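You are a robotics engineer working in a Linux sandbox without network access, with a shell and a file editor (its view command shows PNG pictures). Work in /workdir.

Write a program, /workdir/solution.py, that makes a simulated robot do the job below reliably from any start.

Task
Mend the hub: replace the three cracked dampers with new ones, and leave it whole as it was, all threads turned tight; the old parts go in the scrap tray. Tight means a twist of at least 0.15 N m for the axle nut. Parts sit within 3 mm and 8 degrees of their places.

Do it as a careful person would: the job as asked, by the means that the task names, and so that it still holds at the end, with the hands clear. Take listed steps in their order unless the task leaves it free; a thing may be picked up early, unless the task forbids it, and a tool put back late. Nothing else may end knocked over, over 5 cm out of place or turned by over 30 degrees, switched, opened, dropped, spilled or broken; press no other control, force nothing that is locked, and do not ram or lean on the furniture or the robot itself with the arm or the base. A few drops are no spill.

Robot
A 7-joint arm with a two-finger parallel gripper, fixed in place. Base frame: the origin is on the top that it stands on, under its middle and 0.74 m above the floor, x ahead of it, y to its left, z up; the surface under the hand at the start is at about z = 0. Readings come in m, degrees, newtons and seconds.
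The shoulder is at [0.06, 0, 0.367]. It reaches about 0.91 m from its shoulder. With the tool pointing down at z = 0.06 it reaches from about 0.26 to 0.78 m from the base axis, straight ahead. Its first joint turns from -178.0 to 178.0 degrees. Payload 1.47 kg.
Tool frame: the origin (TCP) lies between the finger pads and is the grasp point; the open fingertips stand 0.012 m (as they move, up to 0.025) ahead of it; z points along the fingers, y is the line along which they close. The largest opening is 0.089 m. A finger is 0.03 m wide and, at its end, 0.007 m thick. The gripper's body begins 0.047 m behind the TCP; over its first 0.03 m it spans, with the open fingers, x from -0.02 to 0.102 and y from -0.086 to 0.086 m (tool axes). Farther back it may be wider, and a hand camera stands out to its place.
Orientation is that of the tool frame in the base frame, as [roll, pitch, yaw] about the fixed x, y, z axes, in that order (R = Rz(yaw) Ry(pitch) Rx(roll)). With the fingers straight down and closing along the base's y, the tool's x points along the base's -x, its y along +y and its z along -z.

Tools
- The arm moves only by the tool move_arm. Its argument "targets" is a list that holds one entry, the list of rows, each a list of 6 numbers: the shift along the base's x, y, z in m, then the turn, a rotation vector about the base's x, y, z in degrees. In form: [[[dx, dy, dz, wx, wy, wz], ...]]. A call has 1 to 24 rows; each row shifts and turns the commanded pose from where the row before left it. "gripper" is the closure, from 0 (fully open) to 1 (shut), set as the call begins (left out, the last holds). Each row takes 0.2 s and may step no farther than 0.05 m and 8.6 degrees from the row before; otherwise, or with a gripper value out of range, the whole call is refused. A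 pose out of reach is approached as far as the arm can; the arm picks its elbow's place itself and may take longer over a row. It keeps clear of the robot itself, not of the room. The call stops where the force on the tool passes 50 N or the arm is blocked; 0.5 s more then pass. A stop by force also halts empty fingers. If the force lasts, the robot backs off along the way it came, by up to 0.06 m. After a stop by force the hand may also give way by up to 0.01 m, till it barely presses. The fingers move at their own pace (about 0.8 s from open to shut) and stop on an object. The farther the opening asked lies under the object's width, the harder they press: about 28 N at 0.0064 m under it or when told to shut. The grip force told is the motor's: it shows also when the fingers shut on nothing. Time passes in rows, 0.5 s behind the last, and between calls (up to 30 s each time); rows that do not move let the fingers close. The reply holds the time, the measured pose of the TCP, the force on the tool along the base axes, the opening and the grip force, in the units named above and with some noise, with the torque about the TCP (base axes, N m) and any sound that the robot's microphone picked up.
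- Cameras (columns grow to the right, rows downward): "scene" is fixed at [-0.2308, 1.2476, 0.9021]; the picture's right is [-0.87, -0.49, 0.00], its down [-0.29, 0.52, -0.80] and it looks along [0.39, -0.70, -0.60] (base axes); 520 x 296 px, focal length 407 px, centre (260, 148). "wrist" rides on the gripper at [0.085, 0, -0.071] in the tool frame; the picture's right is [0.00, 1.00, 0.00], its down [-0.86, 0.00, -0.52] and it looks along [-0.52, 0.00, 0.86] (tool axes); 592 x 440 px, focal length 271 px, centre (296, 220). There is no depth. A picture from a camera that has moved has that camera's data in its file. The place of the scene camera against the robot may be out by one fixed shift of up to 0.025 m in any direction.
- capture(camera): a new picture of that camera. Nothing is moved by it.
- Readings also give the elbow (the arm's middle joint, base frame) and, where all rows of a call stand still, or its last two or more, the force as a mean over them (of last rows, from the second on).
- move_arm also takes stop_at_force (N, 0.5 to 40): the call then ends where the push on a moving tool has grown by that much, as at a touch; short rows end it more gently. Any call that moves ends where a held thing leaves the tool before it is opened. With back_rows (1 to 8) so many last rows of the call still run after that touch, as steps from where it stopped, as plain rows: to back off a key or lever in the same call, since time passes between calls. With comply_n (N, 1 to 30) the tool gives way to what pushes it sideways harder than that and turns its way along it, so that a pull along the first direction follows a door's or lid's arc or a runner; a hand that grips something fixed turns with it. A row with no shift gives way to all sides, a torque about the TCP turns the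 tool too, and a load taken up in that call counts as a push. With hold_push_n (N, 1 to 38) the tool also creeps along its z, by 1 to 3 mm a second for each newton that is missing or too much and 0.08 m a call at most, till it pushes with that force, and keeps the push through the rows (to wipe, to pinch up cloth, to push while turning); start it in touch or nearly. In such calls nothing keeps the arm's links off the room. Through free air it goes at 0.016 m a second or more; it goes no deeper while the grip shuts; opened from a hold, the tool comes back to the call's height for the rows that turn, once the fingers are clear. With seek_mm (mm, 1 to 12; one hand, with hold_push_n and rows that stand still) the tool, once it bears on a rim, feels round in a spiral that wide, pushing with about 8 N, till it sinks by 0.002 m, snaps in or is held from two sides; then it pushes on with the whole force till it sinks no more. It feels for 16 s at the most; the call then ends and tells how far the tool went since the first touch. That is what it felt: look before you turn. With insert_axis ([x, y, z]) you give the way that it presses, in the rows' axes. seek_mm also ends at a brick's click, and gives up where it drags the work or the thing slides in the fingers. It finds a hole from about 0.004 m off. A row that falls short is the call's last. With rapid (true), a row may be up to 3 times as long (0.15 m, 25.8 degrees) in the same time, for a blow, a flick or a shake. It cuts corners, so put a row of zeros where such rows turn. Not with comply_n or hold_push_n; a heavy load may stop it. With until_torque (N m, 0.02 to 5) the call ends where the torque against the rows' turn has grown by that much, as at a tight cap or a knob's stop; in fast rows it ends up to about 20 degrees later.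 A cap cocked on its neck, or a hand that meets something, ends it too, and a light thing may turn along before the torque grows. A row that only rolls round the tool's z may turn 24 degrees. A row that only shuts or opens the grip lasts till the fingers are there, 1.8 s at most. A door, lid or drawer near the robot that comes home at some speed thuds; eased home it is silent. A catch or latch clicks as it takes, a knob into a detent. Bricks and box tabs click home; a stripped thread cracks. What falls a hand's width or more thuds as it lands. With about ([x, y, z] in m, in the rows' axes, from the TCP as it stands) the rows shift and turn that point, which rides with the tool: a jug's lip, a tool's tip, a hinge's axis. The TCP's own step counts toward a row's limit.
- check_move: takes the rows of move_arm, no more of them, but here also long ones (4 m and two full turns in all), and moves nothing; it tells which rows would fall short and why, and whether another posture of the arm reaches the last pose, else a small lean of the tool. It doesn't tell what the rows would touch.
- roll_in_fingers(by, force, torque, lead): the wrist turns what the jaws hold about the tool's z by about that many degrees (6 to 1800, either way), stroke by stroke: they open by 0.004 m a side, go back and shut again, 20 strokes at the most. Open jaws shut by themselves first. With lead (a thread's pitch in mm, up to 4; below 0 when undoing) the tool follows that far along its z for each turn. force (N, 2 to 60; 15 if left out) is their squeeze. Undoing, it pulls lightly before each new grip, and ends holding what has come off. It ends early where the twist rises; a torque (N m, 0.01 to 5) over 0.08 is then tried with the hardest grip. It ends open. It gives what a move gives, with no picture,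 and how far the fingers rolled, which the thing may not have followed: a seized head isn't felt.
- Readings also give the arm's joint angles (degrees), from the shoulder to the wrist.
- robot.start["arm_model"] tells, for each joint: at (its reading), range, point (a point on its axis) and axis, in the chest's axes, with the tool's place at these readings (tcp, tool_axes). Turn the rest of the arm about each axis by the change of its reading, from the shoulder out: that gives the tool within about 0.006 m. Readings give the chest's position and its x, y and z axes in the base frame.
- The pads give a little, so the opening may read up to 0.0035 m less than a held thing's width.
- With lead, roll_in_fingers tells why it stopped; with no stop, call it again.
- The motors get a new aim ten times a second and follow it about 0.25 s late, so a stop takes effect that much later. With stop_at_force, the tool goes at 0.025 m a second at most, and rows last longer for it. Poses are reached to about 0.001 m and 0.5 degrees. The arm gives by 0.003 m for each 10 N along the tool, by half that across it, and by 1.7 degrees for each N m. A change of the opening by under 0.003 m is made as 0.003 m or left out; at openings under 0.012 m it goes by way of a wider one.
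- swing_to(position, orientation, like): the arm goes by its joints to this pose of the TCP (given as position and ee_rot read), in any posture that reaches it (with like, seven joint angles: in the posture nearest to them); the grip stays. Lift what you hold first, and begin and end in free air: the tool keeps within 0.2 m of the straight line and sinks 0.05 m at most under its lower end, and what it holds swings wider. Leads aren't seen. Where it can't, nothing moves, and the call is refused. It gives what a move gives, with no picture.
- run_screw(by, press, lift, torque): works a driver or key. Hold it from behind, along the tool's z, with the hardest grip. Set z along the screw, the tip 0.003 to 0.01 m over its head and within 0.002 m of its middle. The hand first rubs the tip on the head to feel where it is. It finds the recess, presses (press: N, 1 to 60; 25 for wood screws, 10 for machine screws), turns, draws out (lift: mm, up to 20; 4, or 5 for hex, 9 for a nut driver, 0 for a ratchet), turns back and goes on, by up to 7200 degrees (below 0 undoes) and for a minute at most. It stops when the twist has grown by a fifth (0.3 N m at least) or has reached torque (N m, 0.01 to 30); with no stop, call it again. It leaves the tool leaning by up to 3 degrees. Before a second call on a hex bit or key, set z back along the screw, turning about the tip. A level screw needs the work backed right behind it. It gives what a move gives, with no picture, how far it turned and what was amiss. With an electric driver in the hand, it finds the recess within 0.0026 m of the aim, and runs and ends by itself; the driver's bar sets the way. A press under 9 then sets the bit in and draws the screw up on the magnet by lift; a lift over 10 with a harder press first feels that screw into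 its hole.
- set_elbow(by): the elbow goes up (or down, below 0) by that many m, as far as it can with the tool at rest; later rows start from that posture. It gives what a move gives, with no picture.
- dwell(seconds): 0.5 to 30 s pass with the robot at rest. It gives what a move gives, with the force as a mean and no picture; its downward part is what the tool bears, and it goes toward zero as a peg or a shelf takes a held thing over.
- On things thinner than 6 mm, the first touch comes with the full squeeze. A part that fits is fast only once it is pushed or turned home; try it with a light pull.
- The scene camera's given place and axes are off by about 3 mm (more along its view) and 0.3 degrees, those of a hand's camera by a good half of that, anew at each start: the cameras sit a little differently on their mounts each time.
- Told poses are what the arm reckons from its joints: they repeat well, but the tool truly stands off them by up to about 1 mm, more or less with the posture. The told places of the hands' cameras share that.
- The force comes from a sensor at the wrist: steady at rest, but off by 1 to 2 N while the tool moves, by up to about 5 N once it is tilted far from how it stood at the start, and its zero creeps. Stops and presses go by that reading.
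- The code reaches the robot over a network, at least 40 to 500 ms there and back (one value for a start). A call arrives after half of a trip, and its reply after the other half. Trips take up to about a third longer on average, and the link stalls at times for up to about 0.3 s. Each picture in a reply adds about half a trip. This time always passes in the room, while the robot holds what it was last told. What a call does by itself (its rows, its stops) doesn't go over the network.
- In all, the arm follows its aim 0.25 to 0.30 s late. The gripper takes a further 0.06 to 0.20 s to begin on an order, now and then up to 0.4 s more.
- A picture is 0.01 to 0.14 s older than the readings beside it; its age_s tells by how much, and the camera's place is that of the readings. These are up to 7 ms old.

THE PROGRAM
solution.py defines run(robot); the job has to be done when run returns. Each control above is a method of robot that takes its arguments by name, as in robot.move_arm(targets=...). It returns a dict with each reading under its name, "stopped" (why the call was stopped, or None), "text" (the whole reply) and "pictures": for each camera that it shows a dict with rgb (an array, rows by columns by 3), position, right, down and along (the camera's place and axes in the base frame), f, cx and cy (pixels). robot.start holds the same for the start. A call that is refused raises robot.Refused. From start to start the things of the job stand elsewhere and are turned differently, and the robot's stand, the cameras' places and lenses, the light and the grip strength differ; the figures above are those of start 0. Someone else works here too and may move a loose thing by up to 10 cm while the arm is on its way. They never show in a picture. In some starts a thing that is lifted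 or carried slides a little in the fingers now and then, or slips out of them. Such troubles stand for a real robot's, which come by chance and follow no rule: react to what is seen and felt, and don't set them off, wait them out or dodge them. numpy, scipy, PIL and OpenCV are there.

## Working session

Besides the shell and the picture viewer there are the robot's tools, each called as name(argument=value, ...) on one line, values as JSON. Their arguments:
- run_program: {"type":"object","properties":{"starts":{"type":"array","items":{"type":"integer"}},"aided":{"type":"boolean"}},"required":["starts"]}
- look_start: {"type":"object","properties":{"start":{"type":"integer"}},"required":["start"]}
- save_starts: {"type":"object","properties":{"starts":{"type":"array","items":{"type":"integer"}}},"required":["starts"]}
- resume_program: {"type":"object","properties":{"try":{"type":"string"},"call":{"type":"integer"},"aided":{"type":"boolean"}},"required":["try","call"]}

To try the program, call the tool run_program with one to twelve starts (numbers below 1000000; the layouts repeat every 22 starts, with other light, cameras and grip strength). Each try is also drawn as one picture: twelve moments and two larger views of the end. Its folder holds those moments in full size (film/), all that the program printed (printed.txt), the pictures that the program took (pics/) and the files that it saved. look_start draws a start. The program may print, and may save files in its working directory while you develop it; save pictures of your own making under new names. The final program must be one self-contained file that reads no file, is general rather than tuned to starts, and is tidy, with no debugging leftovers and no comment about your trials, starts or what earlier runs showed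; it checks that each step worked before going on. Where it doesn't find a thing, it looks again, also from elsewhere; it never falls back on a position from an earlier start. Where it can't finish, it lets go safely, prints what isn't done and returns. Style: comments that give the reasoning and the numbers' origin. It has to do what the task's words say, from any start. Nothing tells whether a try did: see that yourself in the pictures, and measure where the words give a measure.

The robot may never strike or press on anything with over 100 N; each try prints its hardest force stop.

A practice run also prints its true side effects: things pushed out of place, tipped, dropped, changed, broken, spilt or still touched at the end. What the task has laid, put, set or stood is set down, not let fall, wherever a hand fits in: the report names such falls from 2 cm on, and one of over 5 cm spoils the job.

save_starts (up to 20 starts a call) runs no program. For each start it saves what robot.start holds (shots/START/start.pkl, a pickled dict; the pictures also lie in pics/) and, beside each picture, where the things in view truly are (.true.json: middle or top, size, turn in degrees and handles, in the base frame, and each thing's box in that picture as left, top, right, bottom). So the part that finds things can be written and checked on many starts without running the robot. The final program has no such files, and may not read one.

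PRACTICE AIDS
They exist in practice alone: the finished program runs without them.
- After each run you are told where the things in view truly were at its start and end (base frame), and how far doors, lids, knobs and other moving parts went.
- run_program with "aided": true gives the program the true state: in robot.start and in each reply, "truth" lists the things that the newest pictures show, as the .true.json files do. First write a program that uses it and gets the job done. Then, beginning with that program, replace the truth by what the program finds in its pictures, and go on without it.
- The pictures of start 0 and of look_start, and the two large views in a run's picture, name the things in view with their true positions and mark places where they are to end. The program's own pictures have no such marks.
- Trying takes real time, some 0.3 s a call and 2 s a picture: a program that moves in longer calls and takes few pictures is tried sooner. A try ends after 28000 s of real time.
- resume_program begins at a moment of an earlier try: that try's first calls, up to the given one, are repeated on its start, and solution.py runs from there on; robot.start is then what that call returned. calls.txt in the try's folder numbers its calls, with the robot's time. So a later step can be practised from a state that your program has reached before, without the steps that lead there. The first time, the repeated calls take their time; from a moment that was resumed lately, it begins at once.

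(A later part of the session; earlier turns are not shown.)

```bash
cd /workdir && cat src/60_worker.py
```

```text
# ---------------------------------------------------------------------------------------------
# Taking parts up and setting them down.

PLAY = 0.016  # the jaws come and go this much wider than the part
HOVER = 0.06  # from this far back the camera sees a part clear of the fingers
SIGHT = np.array([-0.33, 0, 0.944])  # the line of sight, in the tool's frame, that is best clear of them
FLAT = [0.003, 0.003, 0, 0, 0, 5]  # the slack of a part that lies on something level
LOOSE = [0.004, 0.004, 0.004, 8, 8, 8]  # and of one that may lean
BERTH = 0.018  # what a swing leaves between the hand and anything else
# What the hand leaves on its way in, by choice and at a pinch. From 0 down it may brush the soft
# cloth, and use up the padding round its links: that way ends at any touch.
MARGINS = (0.001, 0.0, -0.004)
TOUCH = 4.0  # N; twice what the force reads wrong by in motion


def lowest_point(tool, opening):
    hand = placed(tool, hand_spheres(round(opening, 3)))
    return (hand[:, 2] - hand[:, 3]).min()


def seating_grasps(kind):
    """Poses of the tool, in the part's frame, with which the part can be put in its place."""
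    above = [kind.holds[0][0][0], 0, kind.tips + fingertip(kind.width)]
    return [Pose(above, pointing_down(heading)) for heading in kind.headings]


def other_grasps(kind, pose):
    """Any grasp that leans by under 60 degrees: the tool's pose, the width, and the share of the hold that the pads cover."""
    for middle, axis, width, sides in kind.holds:
        middle, axis = pose @ middle, pose.R @ axis
        patch = np.array([(a, b) for a in np.linspace(-1, 1, 9) for b in np.linspace(-1, 1, 7)]) @ np.array(sides) @ pose.R.T
        if abs(axis[2]) > 0.65:
            continue
        # Up to 20 degrees askew the pads still hold by friction, so the jaws may also close level.
        closings = [axis, unit(axis * [1, 1, 0])] if 0.2 < abs(axis[2]) < 0.35 else [axis]
        for y in np.vstack([closings, np.negative(closings)]):
            for pitch in range(-50, 51, 10):
                z = turn(y, pitch) @ (y * y[2] - UP) / np.sqrt(1 - y[2] ** 2)
                R = np.c_[np.cross(y, z), y, z]
                for aside in np.arange(-0.012, 0.013, 0.004):
                    for depth in np.arange(0.010, -0.006, -0.002):
                        x, _, ahead = (patch @ R + [aside, 0, -depth]).T
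                        share = np.mean((np.abs(x) < 0.014) & (ahead < -0.001)) * abs(y @ axis) ** 8
                        if share > 0.2 and z[2] < -0.5:
                            yield Pose(middle - R @ [aside, 0, fingertip(width) - depth], R), width, share


def releases(kind, grip, width):
    """Ways to set down a part that is held so, best first: a cost, and the tool's pose over a place at the origin.

    A part that is let go within 30 degrees of a rest drops onto it (the spacer tips back up to 54, a damper up to 41).
    """
    found = []
    for pitch in range(-30, 61, 10):
        R = pointing_down(0, pitch)
        fall, regrips = kind.nearest_rest(R @ grip.R)
        lean = angle_between(fall[2], UP)
        if lean < 6:
            R, lean = fall @ R, 0
        tool = kind.laid(R @ grip.R, np.zeros(3), 0) @ grip.inverse()
        drop = max(0, 0.0015 - lowest_point(tool, width))
        if lean <= 30 and drop < 0.01:
            found.append((10 * regrips + lean / 10 + abs(pitch) / 30 + 500 * drop, tool.shifted(drop * UP)))
    return sorted(found, key=lambda f: f[0])


def pushes(corners, direction):
    """Poses of the tool, each with a cost, that have the shut fingertips just behind a part and under its top."""
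    middle, top = corners.mean(0), corners[:, 2].max()
    rear = middle + direction * ((corners - middle) @ direction).min()
    tips = box_corners(*finger_boxes(0)[0])[1::2, :] * [1, 1, 0]
    for lean, side in [(0, 0)] + [(lean, side) for lean in (15, 30) for side in range(0, 360, 45)]:
        for twist in range(-150, 151, 30):
            R = turn(level(side), lean) @ pointing_down(heading_of(direction) + twist)
            front = np.abs(tips @ R.T @ direction).max() + 0.003
            for z in (middle[2], top - 0.004):
                tip = np.append((rear - front * direction)[:2], z)
                yield lean + 1000 * z, Pose(tip - fingertip(0) * R[:, 2], R)


class Worker:
    """Moves about the room, looks for parts, takes them up and sets them down."""

    def __init__(self, robot):
        self.arm, self.room = Arm(robot), Room()
        self.mount = None  # the camera's true seat, once it is measured
        self.held = self.grip = None  # the part in the jaws, and its pose in the tool's frame
        self.chosen, self.failed = None, []  # the tool's pose that is being tried, and those that went wrong
        self.balked = None  # where the held part could not be set down
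        # Swings stay above this height: over the leaflet till that is found, then over all that is loose.
        self.lowest = 0.36

    def is_clear(self, spheres, margin, without):
        spheres = np.c_[spheres[:, :3], np.maximum(spheres[:, 3] + margin, 0)]
        return self.room.clearance(spheres, without, cloth=margin > 0) > 0 and not self.room.meets_wall(spheres)

    def is_free(self, tool, openings, margin, without=None):
        """Whether the arm reaches this pose, and keeps the margin there."""
        hand = np.vstack([hand_spheres(round(opening, 3)) for opening in openings])
        angles = self.arm.chain.solve(tool) if self.is_clear(placed(tool, hand), margin, without) else None
        return angles is not None and self.is_clear(self.arm.chain.spheres(angles, hand), margin, without)

    def choose(self, options, margin=MARGINS[0], without=None):
        """Of (cost, tool pose, width), the cheapest that is free, with its way in. What has failed twice is left out."""
        def failures(tool):
            return sum(np.linalg.norm(tool.p - other.p) < 0.01 and np.abs(tool.R - other.R).max() < 0.2 for other in self.failed)

        def has_room(tool):
            """A held part, raised off its floor, keeps 0.006 from its neighbours."""
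            return not self.held or self.room.gaps(tool @ self.grip @ self.held.kind.shape.corners + 0.008 * UP).min() > 0.006

        for _, tool, width in sorted(options, key=lambda option: option[0]):
            if failures(tool) < 2 and has_room(tool) and all(
                    self.is_free(backed_off(tool, back), (width, width + PLAY), least, without)
                    for back, least in ((0, margin), (HOVER, max(margin, 0)), (HOVER / 3, margin))):
                self.chosen = tool
                return tool, width
        return None

    def lifted(self, pose, height, hand, seed=None):
        """The pose lifted to this height and till the hand is clear, drawn in if need be, with its joint angles."""
        pose = pose.shifted(max(height - pose.p[2], 0) * UP)
        while self.room.clearance(placed(pose, hand), floor=self.lowest) < BERTH + 0.003:
            pose = pose.shifted(0.005 * UP)
        for inward in (0, 0.03, 0.08, 0.15):
            higher = pose.shifted(-inward * level(azimuth(pose.p)))
            angles = self.arm.chain.solve(higher, seed)
            if angles is not None:
                return higher, angles
        raise Mishap('a place is out of reach')

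    def travel(self, goal):
        """Go up, swing across and come down; as low as is clear, so that a part that slips has least far to fall."""
        hand = hand_spheres(round(self.arm.opening, 3))
        if self.held:
            hand = np.vstack([hand, placed(self.grip, np.array(filled(self.held.kind.low, self.held.kind.high, 0.025, 0)))])
        refusals = 0
        for height in np.arange(0.09, 0.6, 0.02):
            start, first = self.lifted(self.arm.aim, height, hand, self.arm.joints)
            end, last = self.lifted(goal, height, hand)
            # Each step of the check moves the hand by about 0.02 m.
            count = 2 + int(np.abs((last - first) / [1.5, 1.5, 2, 2, 4, 4, 10]).max())
            # A swing sinks by 0.05 at the most: from 0.5 up, whatever way the robot takes is over all things.
            if height > 0.5 or all(self.room.clearance(self.arm.chain.spheres(angles, hand), floor=self.lowest) > BERTH
                                   for angles in np.linspace(first, last, count)):
                # Beside its mast the robot cuts the rise short; it is then high enough as it is.
                if np.linalg.norm(start.p - self.arm.aim.p) > 0.001 and self.arm.toward(start):
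                    raise Mishap('the hand was held up on its way')
                if self.arm.swing(end, last):
                    break
                refusals += 1
                if refusals == 5:
                    raise Mishap('the arm finds no way')
        if np.linalg.norm(goal.p - end.p) > 0.001:
            self.arm.glide(goal, 0.03)

    def look(self):
        """A view with the hand blanked out. What it holds is measured first, as it may have slid."""
        view = View(self.arm.picture(), self.mount or Pose())
        blank_out_hand(view, self.arm.opening, 3 if self.mount else 8)
        if self.held:
            self.measure_grip(view)
            blank_out(view, view.tool @ self.grip @ self.held.kind.shape.corners, 3)
        return view

    def measure_grip(self, view):
        """Between flat pads a part can only slide along the tool's x and z and turn about its y."""
        kind, pose, axes = self.held.kind, view.tool @ self.grip, view.tool.R
        shape, middle = kind.held_shape, pose @ kind.middle
        steady = fit(shape, pose, [view], [0.001, 0.0005, 0.0003, 0.3, 1, 2], (4, 3, 2, 1.5), axes)[0]
        turned = [Pose(middle, turn(axes[:, 1], a) @ pose.R) @ Pose(-kind.middle) for a in range(-30, 31, 10)]
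        slid, rating = best_fit(shape, turned, [view], 0.012, [0.003, 0.0005, 0.003, 0.3, 6, 2], axes)
        # One picture tells the distance poorly, so a shift along the line of sight is no sign of a slide.
        aside = np.linalg.norm(np.cross(slid @ kind.middle - steady @ kind.middle, unit(middle - view.camera.p)))
        has_slid = (rating > max(kind.sure, 1.15 * rate(shape, steady, [view]))
                    and (aside > 0.001 or np.linalg.norm(rotation_vector(slid.R @ steady.R.T)) > 6))
        self.grip = view.tool.inverse() @ (slid if has_slid else steady)

    def look_at(self, point, distance, side=0):
        """Look at a point from above, with the camera to one side; the hand leans where it would not reach."""
        toward = azimuth(point)
        for more in (0, 0.06, 0.12, 0.2):
            for lean in (0, 15, 30, 45, 60):
                R = turn(level(toward + 90), -lean) @ pointing_down(toward + side)
                tool = Pose(point - R @ (CAMERA.p + (distance + more) * SIGHT), R)
                if self.is_free(tool, [FULL_OPENING], 0.025):
                    self.travel(tool)
                    return self.look()
        return None

    def overview(self, toward):
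        """Look over the bench from high up, as close to the robot (so off the walls) as the mast lets the arm come."""
        toward = np.clip(toward, -150, 105)
        self.travel(Pose(SHOULDER + 0.44 * level(toward) + 0.5 * UP, pointing_down(toward, 35)))
        return self.look()

    def without_known(self, kind, views):
        """The views with the parts of this kind blanked out whose places are known."""
        views = [copy.deepcopy(view) for view in views if view]
        for part in self.room.parts():
            if part.kind is kind:
                for view in views:
                    blank_out(view, part.pose @ kind.shape.corners, 1)
        return views

    def sightings(self, kind, views):
        """Places on the bench where a part of this kind may be, each with how doubtful it is (0 to 1)."""
        for view in self.without_known(kind, views):
            if kind is SPROCKET:
                seen = [(pose @ kind.middle, 1) for z in (0, 0.03, 0.06) for pose in find_bolt_circle(view, z)[:1]]
            else:
                seen = [(self.room.sighted(view.camera.p, place, kind.middle[2]), share)
                        for place, share in blobs(view, kind.colour, kind.middle[2], kind.areas)]
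            yield from ((place, 1 - share) for place, share in seen if place is not None)

    def find(self, part, views=()):
        """Look for a part: in these views, round where it was last, then over the whole bench."""
        guess = np.append(part.middle[:2], self.room.floor(part.middle))
        passed = [other.middle for other in self.room.parts()]

        def is_in(views, most_doubt):
            seen = sorted(self.sightings(part.kind, views), key=lambda s: span(s[0], guess) + 0.5 * s[1])
            for place, doubt in [s for s in seen if s[1] <= most_doubt or span(s[0], guess) < 0.08][:12]:
                if all(span(place, other) > 0.015 for other in passed):
                    passed.append(place)
                    if self.examine(part, place, margin=0.1 * doubt):
                        return True
            return False

        # Against the hub a part may make no patch of its own: there it is combed out by its edges.
        if not (is_in(views, 0.5) or any(is_in([self.look_at(guess, 0.33, side)], 0.5) for side in (0, 90))
                or self.examine(part, guess, 0.08, margin=0.1)
                or is_in([self.overview(azimuth(guess) + side) for side in (0, -35, 35)], 1.0)
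                or self.examine(part, guess, 0.08)):
            raise Mishap(f'the {part.kind.name} is not to be found')

    def examine(self, part, centre, spread=0.0, margin=0.0):
        """Look round a place from two sides, which gives height and lean too. Tells whether the part is there."""
        kind = part.kind
        views = self.without_known(kind, [self.look_at(centre, 0.2 + spread / 2, side) for side in (-60, 60)])
        options = []
        for place in square(centre, spread, 0.04) if views else []:
            place[2] = self.room.floor(place) + kind.middle[2]
            pose, _ = best_fit(kind.shape, kind.attitudes(place), views, 0.02, LOOSE, rise=0.03, blur=2)
            # Top and bottom look much alike unless the height is held. It is likeliest that a part
            # lies flat and right way up, so the other ways have to fit better by some hundredths.
            for face in (pose, kind.turned_over(pose)):
                for start, slack, odds in ((self.settled(kind, face), FLAT, 1), (face, LOOSE, 0.9)):
                    option = fit(kind.shape, start, views, slack)[0]
                    options.append((rate(kind.shape, option, views) * (odds - 0.05 * (option.tilt > 120)), option))
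        rating, pose = max(options, key=lambda option: option[0], default=(0, None))
        if rating > kind.sure + margin:
            part.pose, part.known, part.fitted = pose, True, False
        return part.known

    def settled(self, kind, pose):
        """Where a part comes to rest from this pose."""
        middle = pose @ kind.middle
        pose = kind.laid(kind.nearest_rest(pose.R)[0] @ pose.R, middle, self.room.floor(middle))
        return kind.turned_over(pose) if kind.two_sided and pose.tilt > 120 else pose

    def confirm(self, part):
        """Look whether a loose part is still where it is thought to be, and correct its place."""
        pose, rating = best_fit(part.kind.shape, [part.pose], [self.look()], 0.008, FLAT)
        if rating > part.kind.sure:
            part.pose = pose
        # One that was found again where it could not be made out before merely shows badly from here.
        elif part.doubted is None or span(part.doubted, part.middle) > 0.004:
            part.known, part.doubted, self.chosen = False, part.middle, None
            raise Mishap(f'the {part.kind.name} is not where it was')

    def choose_grasp(self, part, side):
        """A grasp that can seat the part if there is one, else the one that brings it nearest to upright."""
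        kind = part.kind

        def twist(tool):
            return abs(wrap(tool.yaw - azimuth(tool.p) - side)) / 180

        @functools.lru_cache
        def others():
            return [(cost + angle_between(tool.R[:, 2], -UP) / 30 + 2 * (1 - share) + twist(tool), tool, width)
                    for tool, width, share in other_grasps(kind, part.pose) if lowest_point(tool, width) > 0.001
                    for cost, _ in releases(kind, tool.inverse() @ part.pose, width)[:1]]

        seating = [(twist(tool), tool, kind.width) for tool in (part.pose @ grasp for grasp in seating_grasps(kind))]
        for margin in MARGINS:
            choice = self.choose(seating, margin, part) or (kind is not SPROCKET and self.choose(others(), margin, part))
            if choice:
                return part.pose.inverse() @ choice[0], choice[1]
        self.push_out(part)
        raise Mishap(f'the fingers cannot get at the {kind.name}')

    def push_out(self, part):
        """Push a part that is hemmed in to where it has more room."""
        corners = part.pose @ part.kind.shape.corners
        bottom = corners[:, 2].min()

        def gap(way, height):
            return self.room.gaps(corners * [1, 1, 0] + way + (bottom + height) * UP, part).min()

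        def is_open(way):
            """Whether the part keeps off its neighbours, and on what bears it."""
            return (all(gap(share * way, 0.01) > min(gap(0, 0.01), 0) - 0.003 for share in (0.2, 0.4, 0.7, 1))
                    and self.room.floor(part.middle + way) > bottom - 0.012)

        ways = filter(is_open, (length * level(heading) for length in (0.02, 0.04, 0.06) for heading in range(0, 360, 15)))
        for way in sorted(ways, key=lambda way: 0.1 * np.linalg.norm(way) - min(gap(way, 0.018), 0.04))[:20]:
            choice = self.choose([(cost, tool, 0) for cost, tool in pushes(corners, unit(way))
                                  if all(self.is_clear(placed(tool.shifted(share * way), hand_spheres(0)), MARGINS[-1], part)
                                         for share in (0, 1, 0.5, 0.25, 0.75))], MARGINS[-1], part)
            if choice:
                part.known = False
                self.travel(backed_off(choice[0], HOVER))
                self.arm.shut()
                if not self.arm.toward(choice[0], 0.004, stop_at_force=TOUCH):
                    self.arm.step(way, pace=0.003, stop_at_force=2 * TOUCH)
                    part.pose = part.pose.shifted(way)
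                return

    def pinch(self, part, side=0):
        """Shut the jaws on a part, by choice with the camera this far round from pointing outward."""
        grasp, width = self.choose_grasp(part, side)
        self.travel(backed_off(part.pose @ grasp, HOVER))
        self.arm.open(width + PLAY)
        if not part.fitted:
            self.confirm(part)
        tool = part.pose @ grasp
        # The hand is in line with the part before the fingers get to it.
        if not self.arm.toward(backed_off(tool, 0.035), 0.005, stop_at_force=TOUCH):
            self.arm.toward(tool, 0.004, stop_at_force=TOUCH)
        # The pads give by up to 0.0035; the nut is 0.006 wider over its flange.
        if np.linalg.norm(tool.p - self.arm.pose.p) > 0.003 or not -0.004 < self.arm.shut() - width < 0.007:
            part.known = part.fitted = False
            raise Mishap(f'the jaws missed the {part.kind.name}')

    def lift(self, part, height):
        """Lift the part in the jaws slowly, till its bottom is at this height."""
        grip = self.arm.pose.inverse() @ part.pose
        self.held, self.grip = part, grip.shifted([0, -(grip @ part.kind.middle)[1], 0])
        part.known = part.fitted = False
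        self.chosen = self.balked = None
        self.arm.glide(self.arm.aim.shifted((height - part.kind.bottom(part.pose)) * UP), 0.012)
        self.look()

    def held_bottom(self):
        return self.held.kind.bottom(self.arm.pose @ self.grip)

    def let_go(self):
        """Open the jaws and draw back; gives the part, at the pose that it was let go in."""
        part, self.held = self.held, None
        part.pose = self.arm.pose @ self.grip
        self.arm.open(self.arm.opening + PLAY)
        self.arm.glide(backed_off(self.arm.aim, HOVER), 0.015)
        return part

    def set_down(self, places):
        """Set the held part down at the best of (cost, place)."""
        kind, width = self.held.kind, self.arm.width
        places = [(cost, place) for cost, place in places if self.balked is None or span(place, self.balked) > 0.04]
        options = [(cost + 10 * dearness + abs(side) / 300, Pose.upright(place, azimuth(place) + side) @ tool, width)
                   for cost, tool in releases(kind, self.grip, width)[:4]
                   for dearness, place in places[:60] for side in range(-150, 151, 15)]
        choice = self.choose(options)
        if not choice:
            raise Mishap(f'there is no room for the {kind.name}')
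        tool = choice[0]
        self.travel(tool.shifted(HOVER * UP))
        self.look()
        place = tool @ self.grip @ kind.middle
        if not self.arm.toward(tool.shifted(0.012 * UP), 0.005, stop_at_force=TOUCH):
            self.arm.toward(tool.shifted(-0.012 * UP), 0.002, stop_at_force=TOUCH)
        # An early touch at a second place too means that the part hangs lower than thought: it is down.
        if self.held_bottom() > self.room.floor(place) + 0.012 and self.balked is None:
            self.balked = place
            raise Mishap(f'something is in the way of the {kind.name}')
        self.chosen = None
        part = self.let_go()
        part.pose, part.known = self.settled(kind, part.pose), True
        self.confirm(part)

    def recover(self):
        """After a mishap: keep hold of a part that is still in the jaws, else open them and draw back."""
        if self.chosen:
            self.failed.append(self.chosen)
        self.chosen, self.arm.width = None, 0.0
        if self.held and not self.arm.shut():
            self.held.pose, self.held = self.arm.pose @ self.grip, None
        if not self.held:
            if self.arm.reply['finger_force'] > 2:
                self.arm.open(self.arm.opening + PLAY)
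            if self.arm.pose.p[2] < 0.2:
                self.arm.toward(backed_off(self.arm.aim, 0.03), 0.015)
```

```bash
cd /workdir && cat src/70_job.py
```

```text
# ---------------------------------------------------------------------------------------------
# The job.

LEAD = 0.00125  # the axle's thread rises this much in a turn
# The nut is turned in strokes from one side of the wrist's range to the other, by whole flats.
STROKE = 240
# Parts have about 0.0008 of room in their places: feeling round in steps of 0.0011 cannot miss.
NUDGES = 0.0011 * np.array(sorted(((x, y, 0) for x in range(-3, 4) for y in range(-1, 2)),
                                  key=lambda n: n[0] ** 2 + 1.5 * n[1] ** 2)[:15])


class HubJob(Worker):
    def __init__(self, robot):
        super().__init__(robot)
        self.hub, self.tray, self.board = (
            self.room.add(Thing(blocks, Pose(), False)) for blocks in (HUB_BLOCKS, TRAY_BLOCKS, BOARD_BLOCKS))
        self.nut, self.spacer, self.sprocket, *dampers = (
            self.room.add(Part(kind)) for kind in [NUT, SPACER, SPROCKET] + 3 * [OLD_DAMPER] + 3 * [NEW_DAMPER])
        self.cracked, self.spares = dampers[:3], dampers[3:]
        self.overviews = []
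        # Where each part belongs, in the hub's frame.
        self.homes = {part: Pose(z * UP) for part, z in
                      ((self.nut, NUT_SEAT), (self.spacer, SPACER_SEAT), (self.sprocket, SPROCKET_SEAT))}
        for k, pair in enumerate(zip(self.cracked, self.spares)):
            self.homes.update(dict.fromkeys(pair, Pose.upright(POCKET_RADIUS * level(120 * k) + POCKET_FLOOR * UP, 120 * k)))

    def steps(self):
        """The spares are found before the hub is opened, so that it is not left open for want of them."""
        def each(verb, action, parts):
            return [(verb.format(part.kind.name), functools.partial(action, part)) for part in parts]

        stack = [self.nut, self.spacer, self.sprocket]
        return ([('find the things', self.survey), ('measure the hub', self.measure_hub)]
                + each('find a {}', self.find_spare, self.spares)
                + each('take the {} off', self.put_aside, stack)
                + [('find the pockets', self.find_pockets)]
                + each('put a {} in the tray', self.scrap, self.cracked)
                + each('fit a {}', self.fit_part, self.spares)
                + each('put the {} back', self.fit_part, stack[:0:-1])
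                + [('screw the axle nut on tight', self.screw_on), ('check the tray', self.check_scrap)])

    def home(self, part):
        return self.hub.pose @ self.homes[part]

    # -- Finding

    def survey(self):
        """Find the hub by its ring of bolts, and round it the tray, the board and the leaflet."""
        start = azimuth(self.arm.pose.p)
        sides = iter((0, 30, -30, 60, -60, 90, -90, 15, -15))
        while not self.hub.known:
            side = next(sides, None)
            if side is None:
                raise Mishap('the hub is not to be found')
            view = self.overview(start + side)
            self.overviews.append(view)
            for pose in find_bolt_circle(view, SPROCKET_SEAT)[:1]:
                self.hub.pose, rating, _ = fit(CLOSED_HUB, pose.shifted(-SPROCKET_SEAT * UP), [view], FLAT)
                self.hub.known = rating > 0.4
        hub, shift = self.hub.pose.p, 3 * len(self.overviews) % 11
        self.overviews += [self.overview(azimuth(hub) + side + shift) for side in (-40, -5, 30)]
        self.room.map_bench(self.overviews)
        for thing, finder in ((self.tray, find_tray), (self.board, find_board), (self.room.leaflet, find_leaflet)):
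            thing.pose, score = finder(self.overviews, hub, 0.45)
            thing.known = score > 1.0
        if not (self.tray.known and self.board.known and self.room.leaflet.known):
            raise Mishap('the tray, the board or the leaflet is not to be found')
        self.lowest = 0.045

    def measure_hub(self):
        """Views from all round and from two heights agree only with the camera's true seat, so they give that too."""
        views, centre = [], self.hub.pose.p
        for height, side in ((0.30, 0), (0.17, -90), (0.17, 0), (0.17, 90)):
            self.travel(Pose(centre + height * UP, pointing_down(azimuth(centre) + side)))
            views.append(self.look())
        pose, rating, mount = fit(CLOSED_HUB, self.hub.pose, views, [0.005, 0.005, 0, 0, 0, 3], (10, 8, 6, 4, 3, 2, 1.5),
                                  mount_slack=[0.002, 0.002, 0.003, 0.2, 0.2, 0.2])
        if rating < 0.5:
            raise Mishap('the hub does not look as it should')
        self.hub.pose, self.mount = pose, mount
        for part in (self.spacer, self.sprocket):
            part.pose, part.known, part.fitted = self.home(part), True, True
        if not self.is_fitted(self.nut, views):
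            raise Mishap('the axle nut is not to be seen')

    def is_fitted(self, part, views):
        """Whether the views show the part in its place (the nut: anywhere on the thread)."""
        kind, home = part.kind, self.home(part)
        poses = [home]
        if part is self.nut:
            poses = [home @ Pose.upright(z * UP, yaw) for z in (0, 0.004, 0.008, 0.013) for yaw in range(-30, 30, 10)]
        pose, rating = best_fit(kind.fitted_shape, poses, views, 0.001, [0.0005, 0.0005, 0.002, 0, 0, 3])
        is_down = part is self.nut or pose.p[2] < home.p[2] + 0.003
        part.known = part.fitted = rating > kind.sure and span(pose.p, home.p) < 0.003 and is_down
        if part.fitted:
            part.pose = Pose([*home.p[:2], max(pose.p[2], home.p[2])], pose.R) if part is self.nut else home
        return part.fitted

    def hub_views(self):
        return [view for view in (self.look_at(self.hub.pose.p + 0.08 * UP, 0.19, side) for side in (-60, 60)) if view]

    def locate_part(self, part):
        """Make sure that a part's place is known. One that was lost over the hub may have dropped into its place."""
        if part.known or part is self.held:
            return
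        if span(part.pose.p, self.hub.pose.p) < 0.08:
            self.is_fitted(part, self.hub_views())
            # Steel on steel, the spacer is hard to tell from the bearing under it: the jaws feel for it.
            if part is self.spacer and part.known:
                with contextlib.suppress(Mishap):
                    self.pinch(part)
                self.recover()
        if not part.known:
            self.find(part)

    def find_spare(self, part):
        part.pose = self.board.pose
        self.find(part, self.overviews)

    def find_pockets(self):
        """The pockets lie under every other bolt of the sprocket: the cracked dampers show which."""
        views = self.hub_views()

        def rating(hub):
            return sum(rate(OLD_DAMPER.fitted_shape, hub @ self.homes[part], views) for part in self.cracked)

        other = self.hub.pose @ Pose.upright((0, 0, 0), 60)
        if rating(other) > rating(self.hub.pose):
            self.hub.pose, self.homes[self.sprocket] = other, Pose.upright(SPROCKET_SEAT * UP, -60)
        for part in self.cracked:
            part.pose = self.home(part)
        if not any([self.is_fitted(part, views) for part in self.cracked]):
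            raise Mishap('the cracked dampers are not to be seen')

    # -- Taking apart

    def take(self, part):
        """Have the part in hand, clear of the hub."""
        if part is self.held:
            return
        on_axle = span(part.pose.p, self.hub.pose.p) < 0.005
        if part is self.nut and part.fitted:
            self.pinch(part, -STROKE / 2)
            self.unscrew()
        else:
            self.pinch(part)
        self.lift(part, AXLE_TOP + 0.01 if on_axle else part.kind.bottom(part.pose) + 0.035)

    def park(self):
        """Set the held part down on the bare bench, where the hand has room for the other parts too."""
        others = [part.middle for part in self.homes if part.known and not part.fitted and part not in self.cracked]
        radius = np.abs(self.held.kind.high[:2]).max()
        self.set_down(self.room.free_places(radius, self.hub.pose.p, [self.hub.pose.p] + others))

    def put_aside(self, part):
        self.locate_part(part)
        if part is self.held or self.hub.gaps(part.middle[None])[0] < 0.04 + part.kind.high[0]:
            self.take(part)
            self.park()

    def in_tray(self, part):
        x, y, z = self.tray.pose.inverse() @ part.middle
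        return part.known and abs(x) < 0.09 and abs(y) < 0.07 and z < TRAY_RIM

    def locate_tray(self):
        """The tray is loose, and may have been moved with all that is in it. Gives the view of it."""
        before = self.tray.pose
        view = self.look_at(before.p, 0.3) or self.overview(azimuth(before.p))
        pose, score = find_tray([view], before.p, 0.15)
        pose = Pose.upright(pose.p, before.yaw + wrap(pose.yaw - before.yaw, 180))
        if score > 1.0:
            for part in filter(self.in_tray, self.homes):
                part.pose = pose @ before.inverse() @ part.pose
            self.tray.pose = pose
        return view

    def scrap(self, part):
        if self.held is None or self.balked is not None:
            self.locate_tray()
        self.locate_part(part)
        if self.in_tray(part):
            return
        self.take(part)
        # The tray's ends are filled first, which leaves most room for the fingers.
        spots = [(abs(y) / 2 - abs(x), self.tray.pose @ [x, y, TRAY_FLOOR])
                 for x in np.linspace(-0.06, 0.06, 9) for y in np.linspace(-0.04, 0.04, 5)]
        self.set_down(spots)
        if not self.in_tray(part):
            raise Mishap('a cracked damper is not in the tray')

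    # -- Putting together

    def can_seat(self):
        """Whether the held part sits about as in a seating grasp, so that the fingers will clear the hub."""
        tool, wanted = self.grip.inverse(), seating_grasps(self.held.kind)[0]
        facing = len(self.held.kind.headings) > 1 or abs(tool.yaw) < 15
        return (facing and angle_between(tool.R[:, 2], -UP) < 12 and span(tool.p, wanted.p) < 0.01
                and -0.004 < tool.p[2] - wanted.p[2] < 0.008 and abs(self.arm.width - self.held.kind.width) < 0.004)

    def take_for_seating(self, part):
        """A part that lies badly or far off is first set down nearer and more upright; twice is enough for any."""
        for _ in range(4):
            self.take(part)
            if self.can_seat():
                return
            self.park()
        raise Mishap(f'the {part.kind.name} will not come upright')

    def seat(self, goal, entry, depth):
        """Lower the held part till its bottom is at `depth` or under; at the height `entry` it goes in or meets a rim."""
        def tool(height, nudge=(0, 0, 0), yaw=0):
            pose = Pose([*goal.p[:2], height], turn(UP, yaw) @ goal.R) @ self.grip.inverse()
            return pose.shifted(pose.R @ nudge)

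        def goes_down(height, *offsets):
            self.arm.toward(tool(height + 0.005, *offsets), 0.004, stop_at_force=TOUCH + 4)
            self.arm.toward(tool(goal.p[2] - 0.006, *offsets), 0.002, stop_at_force=TOUCH)
            return self.held_bottom() < depth

        part = self.held
        self.travel(tool(entry + 0.015))
        self.look()
        if not self.can_seat():
            raise Mishap(f'the {part.kind.name} has slid in the fingers')
        for nudge in NUDGES:
            if goes_down(entry, nudge):
                return
            if part is self.sprocket and self.held_bottom() < DAMPER_TOP + 0.003:
                # It is on the axle, but its lugs have missed the dampers' slots. It looks the
                # same when turned by 60 degrees, so after a fall it may be out by that much.
                other = -60 * np.sign(wrap(self.arm.pose.yaw - azimuth(goal.p)))
                for yaw in np.add.outer([0, 2.5, -2.5], [other, 0]).ravel():
                    self.arm.toward(self.arm.aim.shifted((DAMPER_TOP + 0.005 - self.held_bottom()) * UP), 0.004)
                    if goes_down(DAMPER_TOP, nudge, yaw):
                        return
                break
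        # Set down and taken anew, the part sits in the fingers as it should.
        self.park()
        raise Mishap(f'the {part.kind.name} does not go in')

    def round_goal(self, part, side):
        """The place of a part that fits at any yaw, turned so that the camera comes to this side."""
        centre = self.home(part).p
        return Pose.upright(centre, azimuth(centre) + side - self.grip.inverse().yaw)

    def fit_part(self, part):
        self.locate_part(part)
        if part.fitted:
            return
        self.take_for_seating(part)
        goal = self.round_goal(part, 0) if part is self.spacer else self.home(part)
        self.seat(goal, HUB_TOP if part in self.spares else AXLE_TOP, goal.p[2] + 0.0025)
        self.let_go()
        if not self.is_fitted(part, [self.look()]):
            raise Mishap(f'the {part.kind.name} does not sit as it should')

    # -- The nut

    def turn_nut(self, degrees, pace, **options):
        """Turn the nut (anticlockwise from above), following its thread. Tells whether the turn was stopped."""
        grip = self.arm.pose.inverse() @ self.nut.pose
        stopped = self.arm.step(LEAD * degrees / 360 * UP, degrees * UP, turn_pace=pace, rapid=True, **options)
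        self.nut.pose = self.arm.pose @ grip
        return stopped

    def regrip_nut(self, side):
        """Open, turn by whole flats till the camera is at this side, and shut again."""
        back = 60 * round((side - wrap(self.arm.pose.yaw - azimuth(self.arm.pose.p))) / 60)
        self.arm.open(NUT.width + PLAY)
        self.arm.step(rotation=back * UP, turn_pace=24)
        if abs(self.arm.shut() - NUT.width) > 0.004:
            self.nut.known = False
            raise Mishap('the jaws missed the axle nut')

    def nut_holds(self):
        """Pull by 0.003: the arm gives that much for 10 N, and a free nut weighs next to nothing."""
        before = self.arm.load()
        self.arm.step(0.003 * UP)
        holds = before - self.arm.load() > 3
        self.arm.step(-0.003 * UP)
        return holds

    def unscrew(self):
        """Ends with the nut free in the jaws. The thread holds it for about 0.008 of the axle."""
        for stroke in range(14):
            if stroke:
                self.regrip_nut(-STROKE / 2)
                self.turn_nut(STROKE, 24)
            else:
                self.turn_nut(24, 4)
                self.turn_nut(STROKE - 24, 24)
            if self.nut.pose.p[2] > NUT_SEAT + 0.005 and not self.nut_holds():
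                return
        self.nut.known = False
        raise Mishap('the axle nut does not come off')

    def screw_on(self):
        nut = self.nut
        self.locate_part(nut)
        if not nut.fitted:
            self.take_for_seating(nut)
            self.seat(self.round_goal(nut, STROKE / 2), AXLE_TOP, AXLE_TOP - 0.006)
            # Let go and taken anew, the nut is on the tool's axis.
            self.let_go()
            if not self.is_fitted(nut, self.hub_views()):
                raise Mishap('the axle nut is not on the axle')
        self.pinch(nut, STROKE / 2)
        self.arm.step(-0.001 * UP)
        for stroke in range(16):
            if stroke:
                self.regrip_nut(STROKE / 2)
            flats = self.arm.opening
            stopped = self.turn_nut(-STROKE, 12, until_torque=0.2)
            if (stopped or self.arm.opening > flats + 0.001) and self.tighten(flats):
                break
        else:
            nut.known = False
            raise Mishap('the axle nut does not tighten')
        self.arm.open(NUT.width + PLAY)
        self.arm.glide(backed_off(self.arm.aim, HOVER), 0.015)
        if not self.is_fitted(nut, self.hub_views()):
            raise Mishap('the axle nut is not to be seen')
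        # A nut that binds in the upper half of its way is cocked on the thread.
        if nut.pose.p[2] > NUT_SEAT + 0.0035:
            self.put_aside(nut)
            raise Mishap('the axle nut binds before it is down')

    def tighten(self, flats):
        """Turn on in small steps till the nut's corners pry the jaws apart, which takes about 0.3 N m."""
        twists = []
        while len(twists) < 3 or (len(twists) < 8 and self.arm.opening < flats + 0.0007):
            self.turn_nut(-2.5, 2.5)
            twists.append(self.arm.reply['moment'][2])
        # One reading is good to 0.07 N m, the mean of three to 0.04: the 0.15 that is asked is then sure.
        return np.mean(twists[-3:]) > 0.23

    def check_scrap(self):
        view = self.locate_tray()
        for part in self.cracked:
            if part.known:
                part.pose, rating = best_fit(part.kind.shape, [part.pose], [view], 0.008, FLAT)
                part.known = rating > part.kind.sure
        for part in self.cracked:
            if not self.in_tray(part):
                self.scrap(part)

    # -- The whole

    def persist(self, step):
        """Try a step till it works, ten times at the most. Gives what went wrong last, or None."""
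        trouble = None
        for _ in range(10):
            try:
                if trouble:
                    self.recover()
                step()
                return None
            except (Mishap, self.arm.robot.Refused) as mishap:
                trouble = mishap
        return trouble

    def stand_back(self):
        """Set down what is still held, and lift the hand clear."""
        if self.persist(lambda: self.held and self.park()) and self.held:
            self.arm.step(-self.held_bottom() * UP, pace=0.004, stop_at_force=TOUCH)
            self.let_go()
        self.arm.toward(self.lifted(self.arm.aim, 0.25, hand_spheres(FULL_OPENING), self.arm.joints)[0])


def run(robot):
    job = HubJob(robot)
    steps = job.steps()
    for i, (_, step) in enumerate(steps):
        trouble = job.persist(step)
        if trouble:
            print(f'Stopped, as {trouble}. Not done:', '; '.join(name for name, _ in steps[i:]))
            job.persist(job.recover)
            break
    else:
        print('The hub is mended.')
    job.persist(job.stand_back)
```

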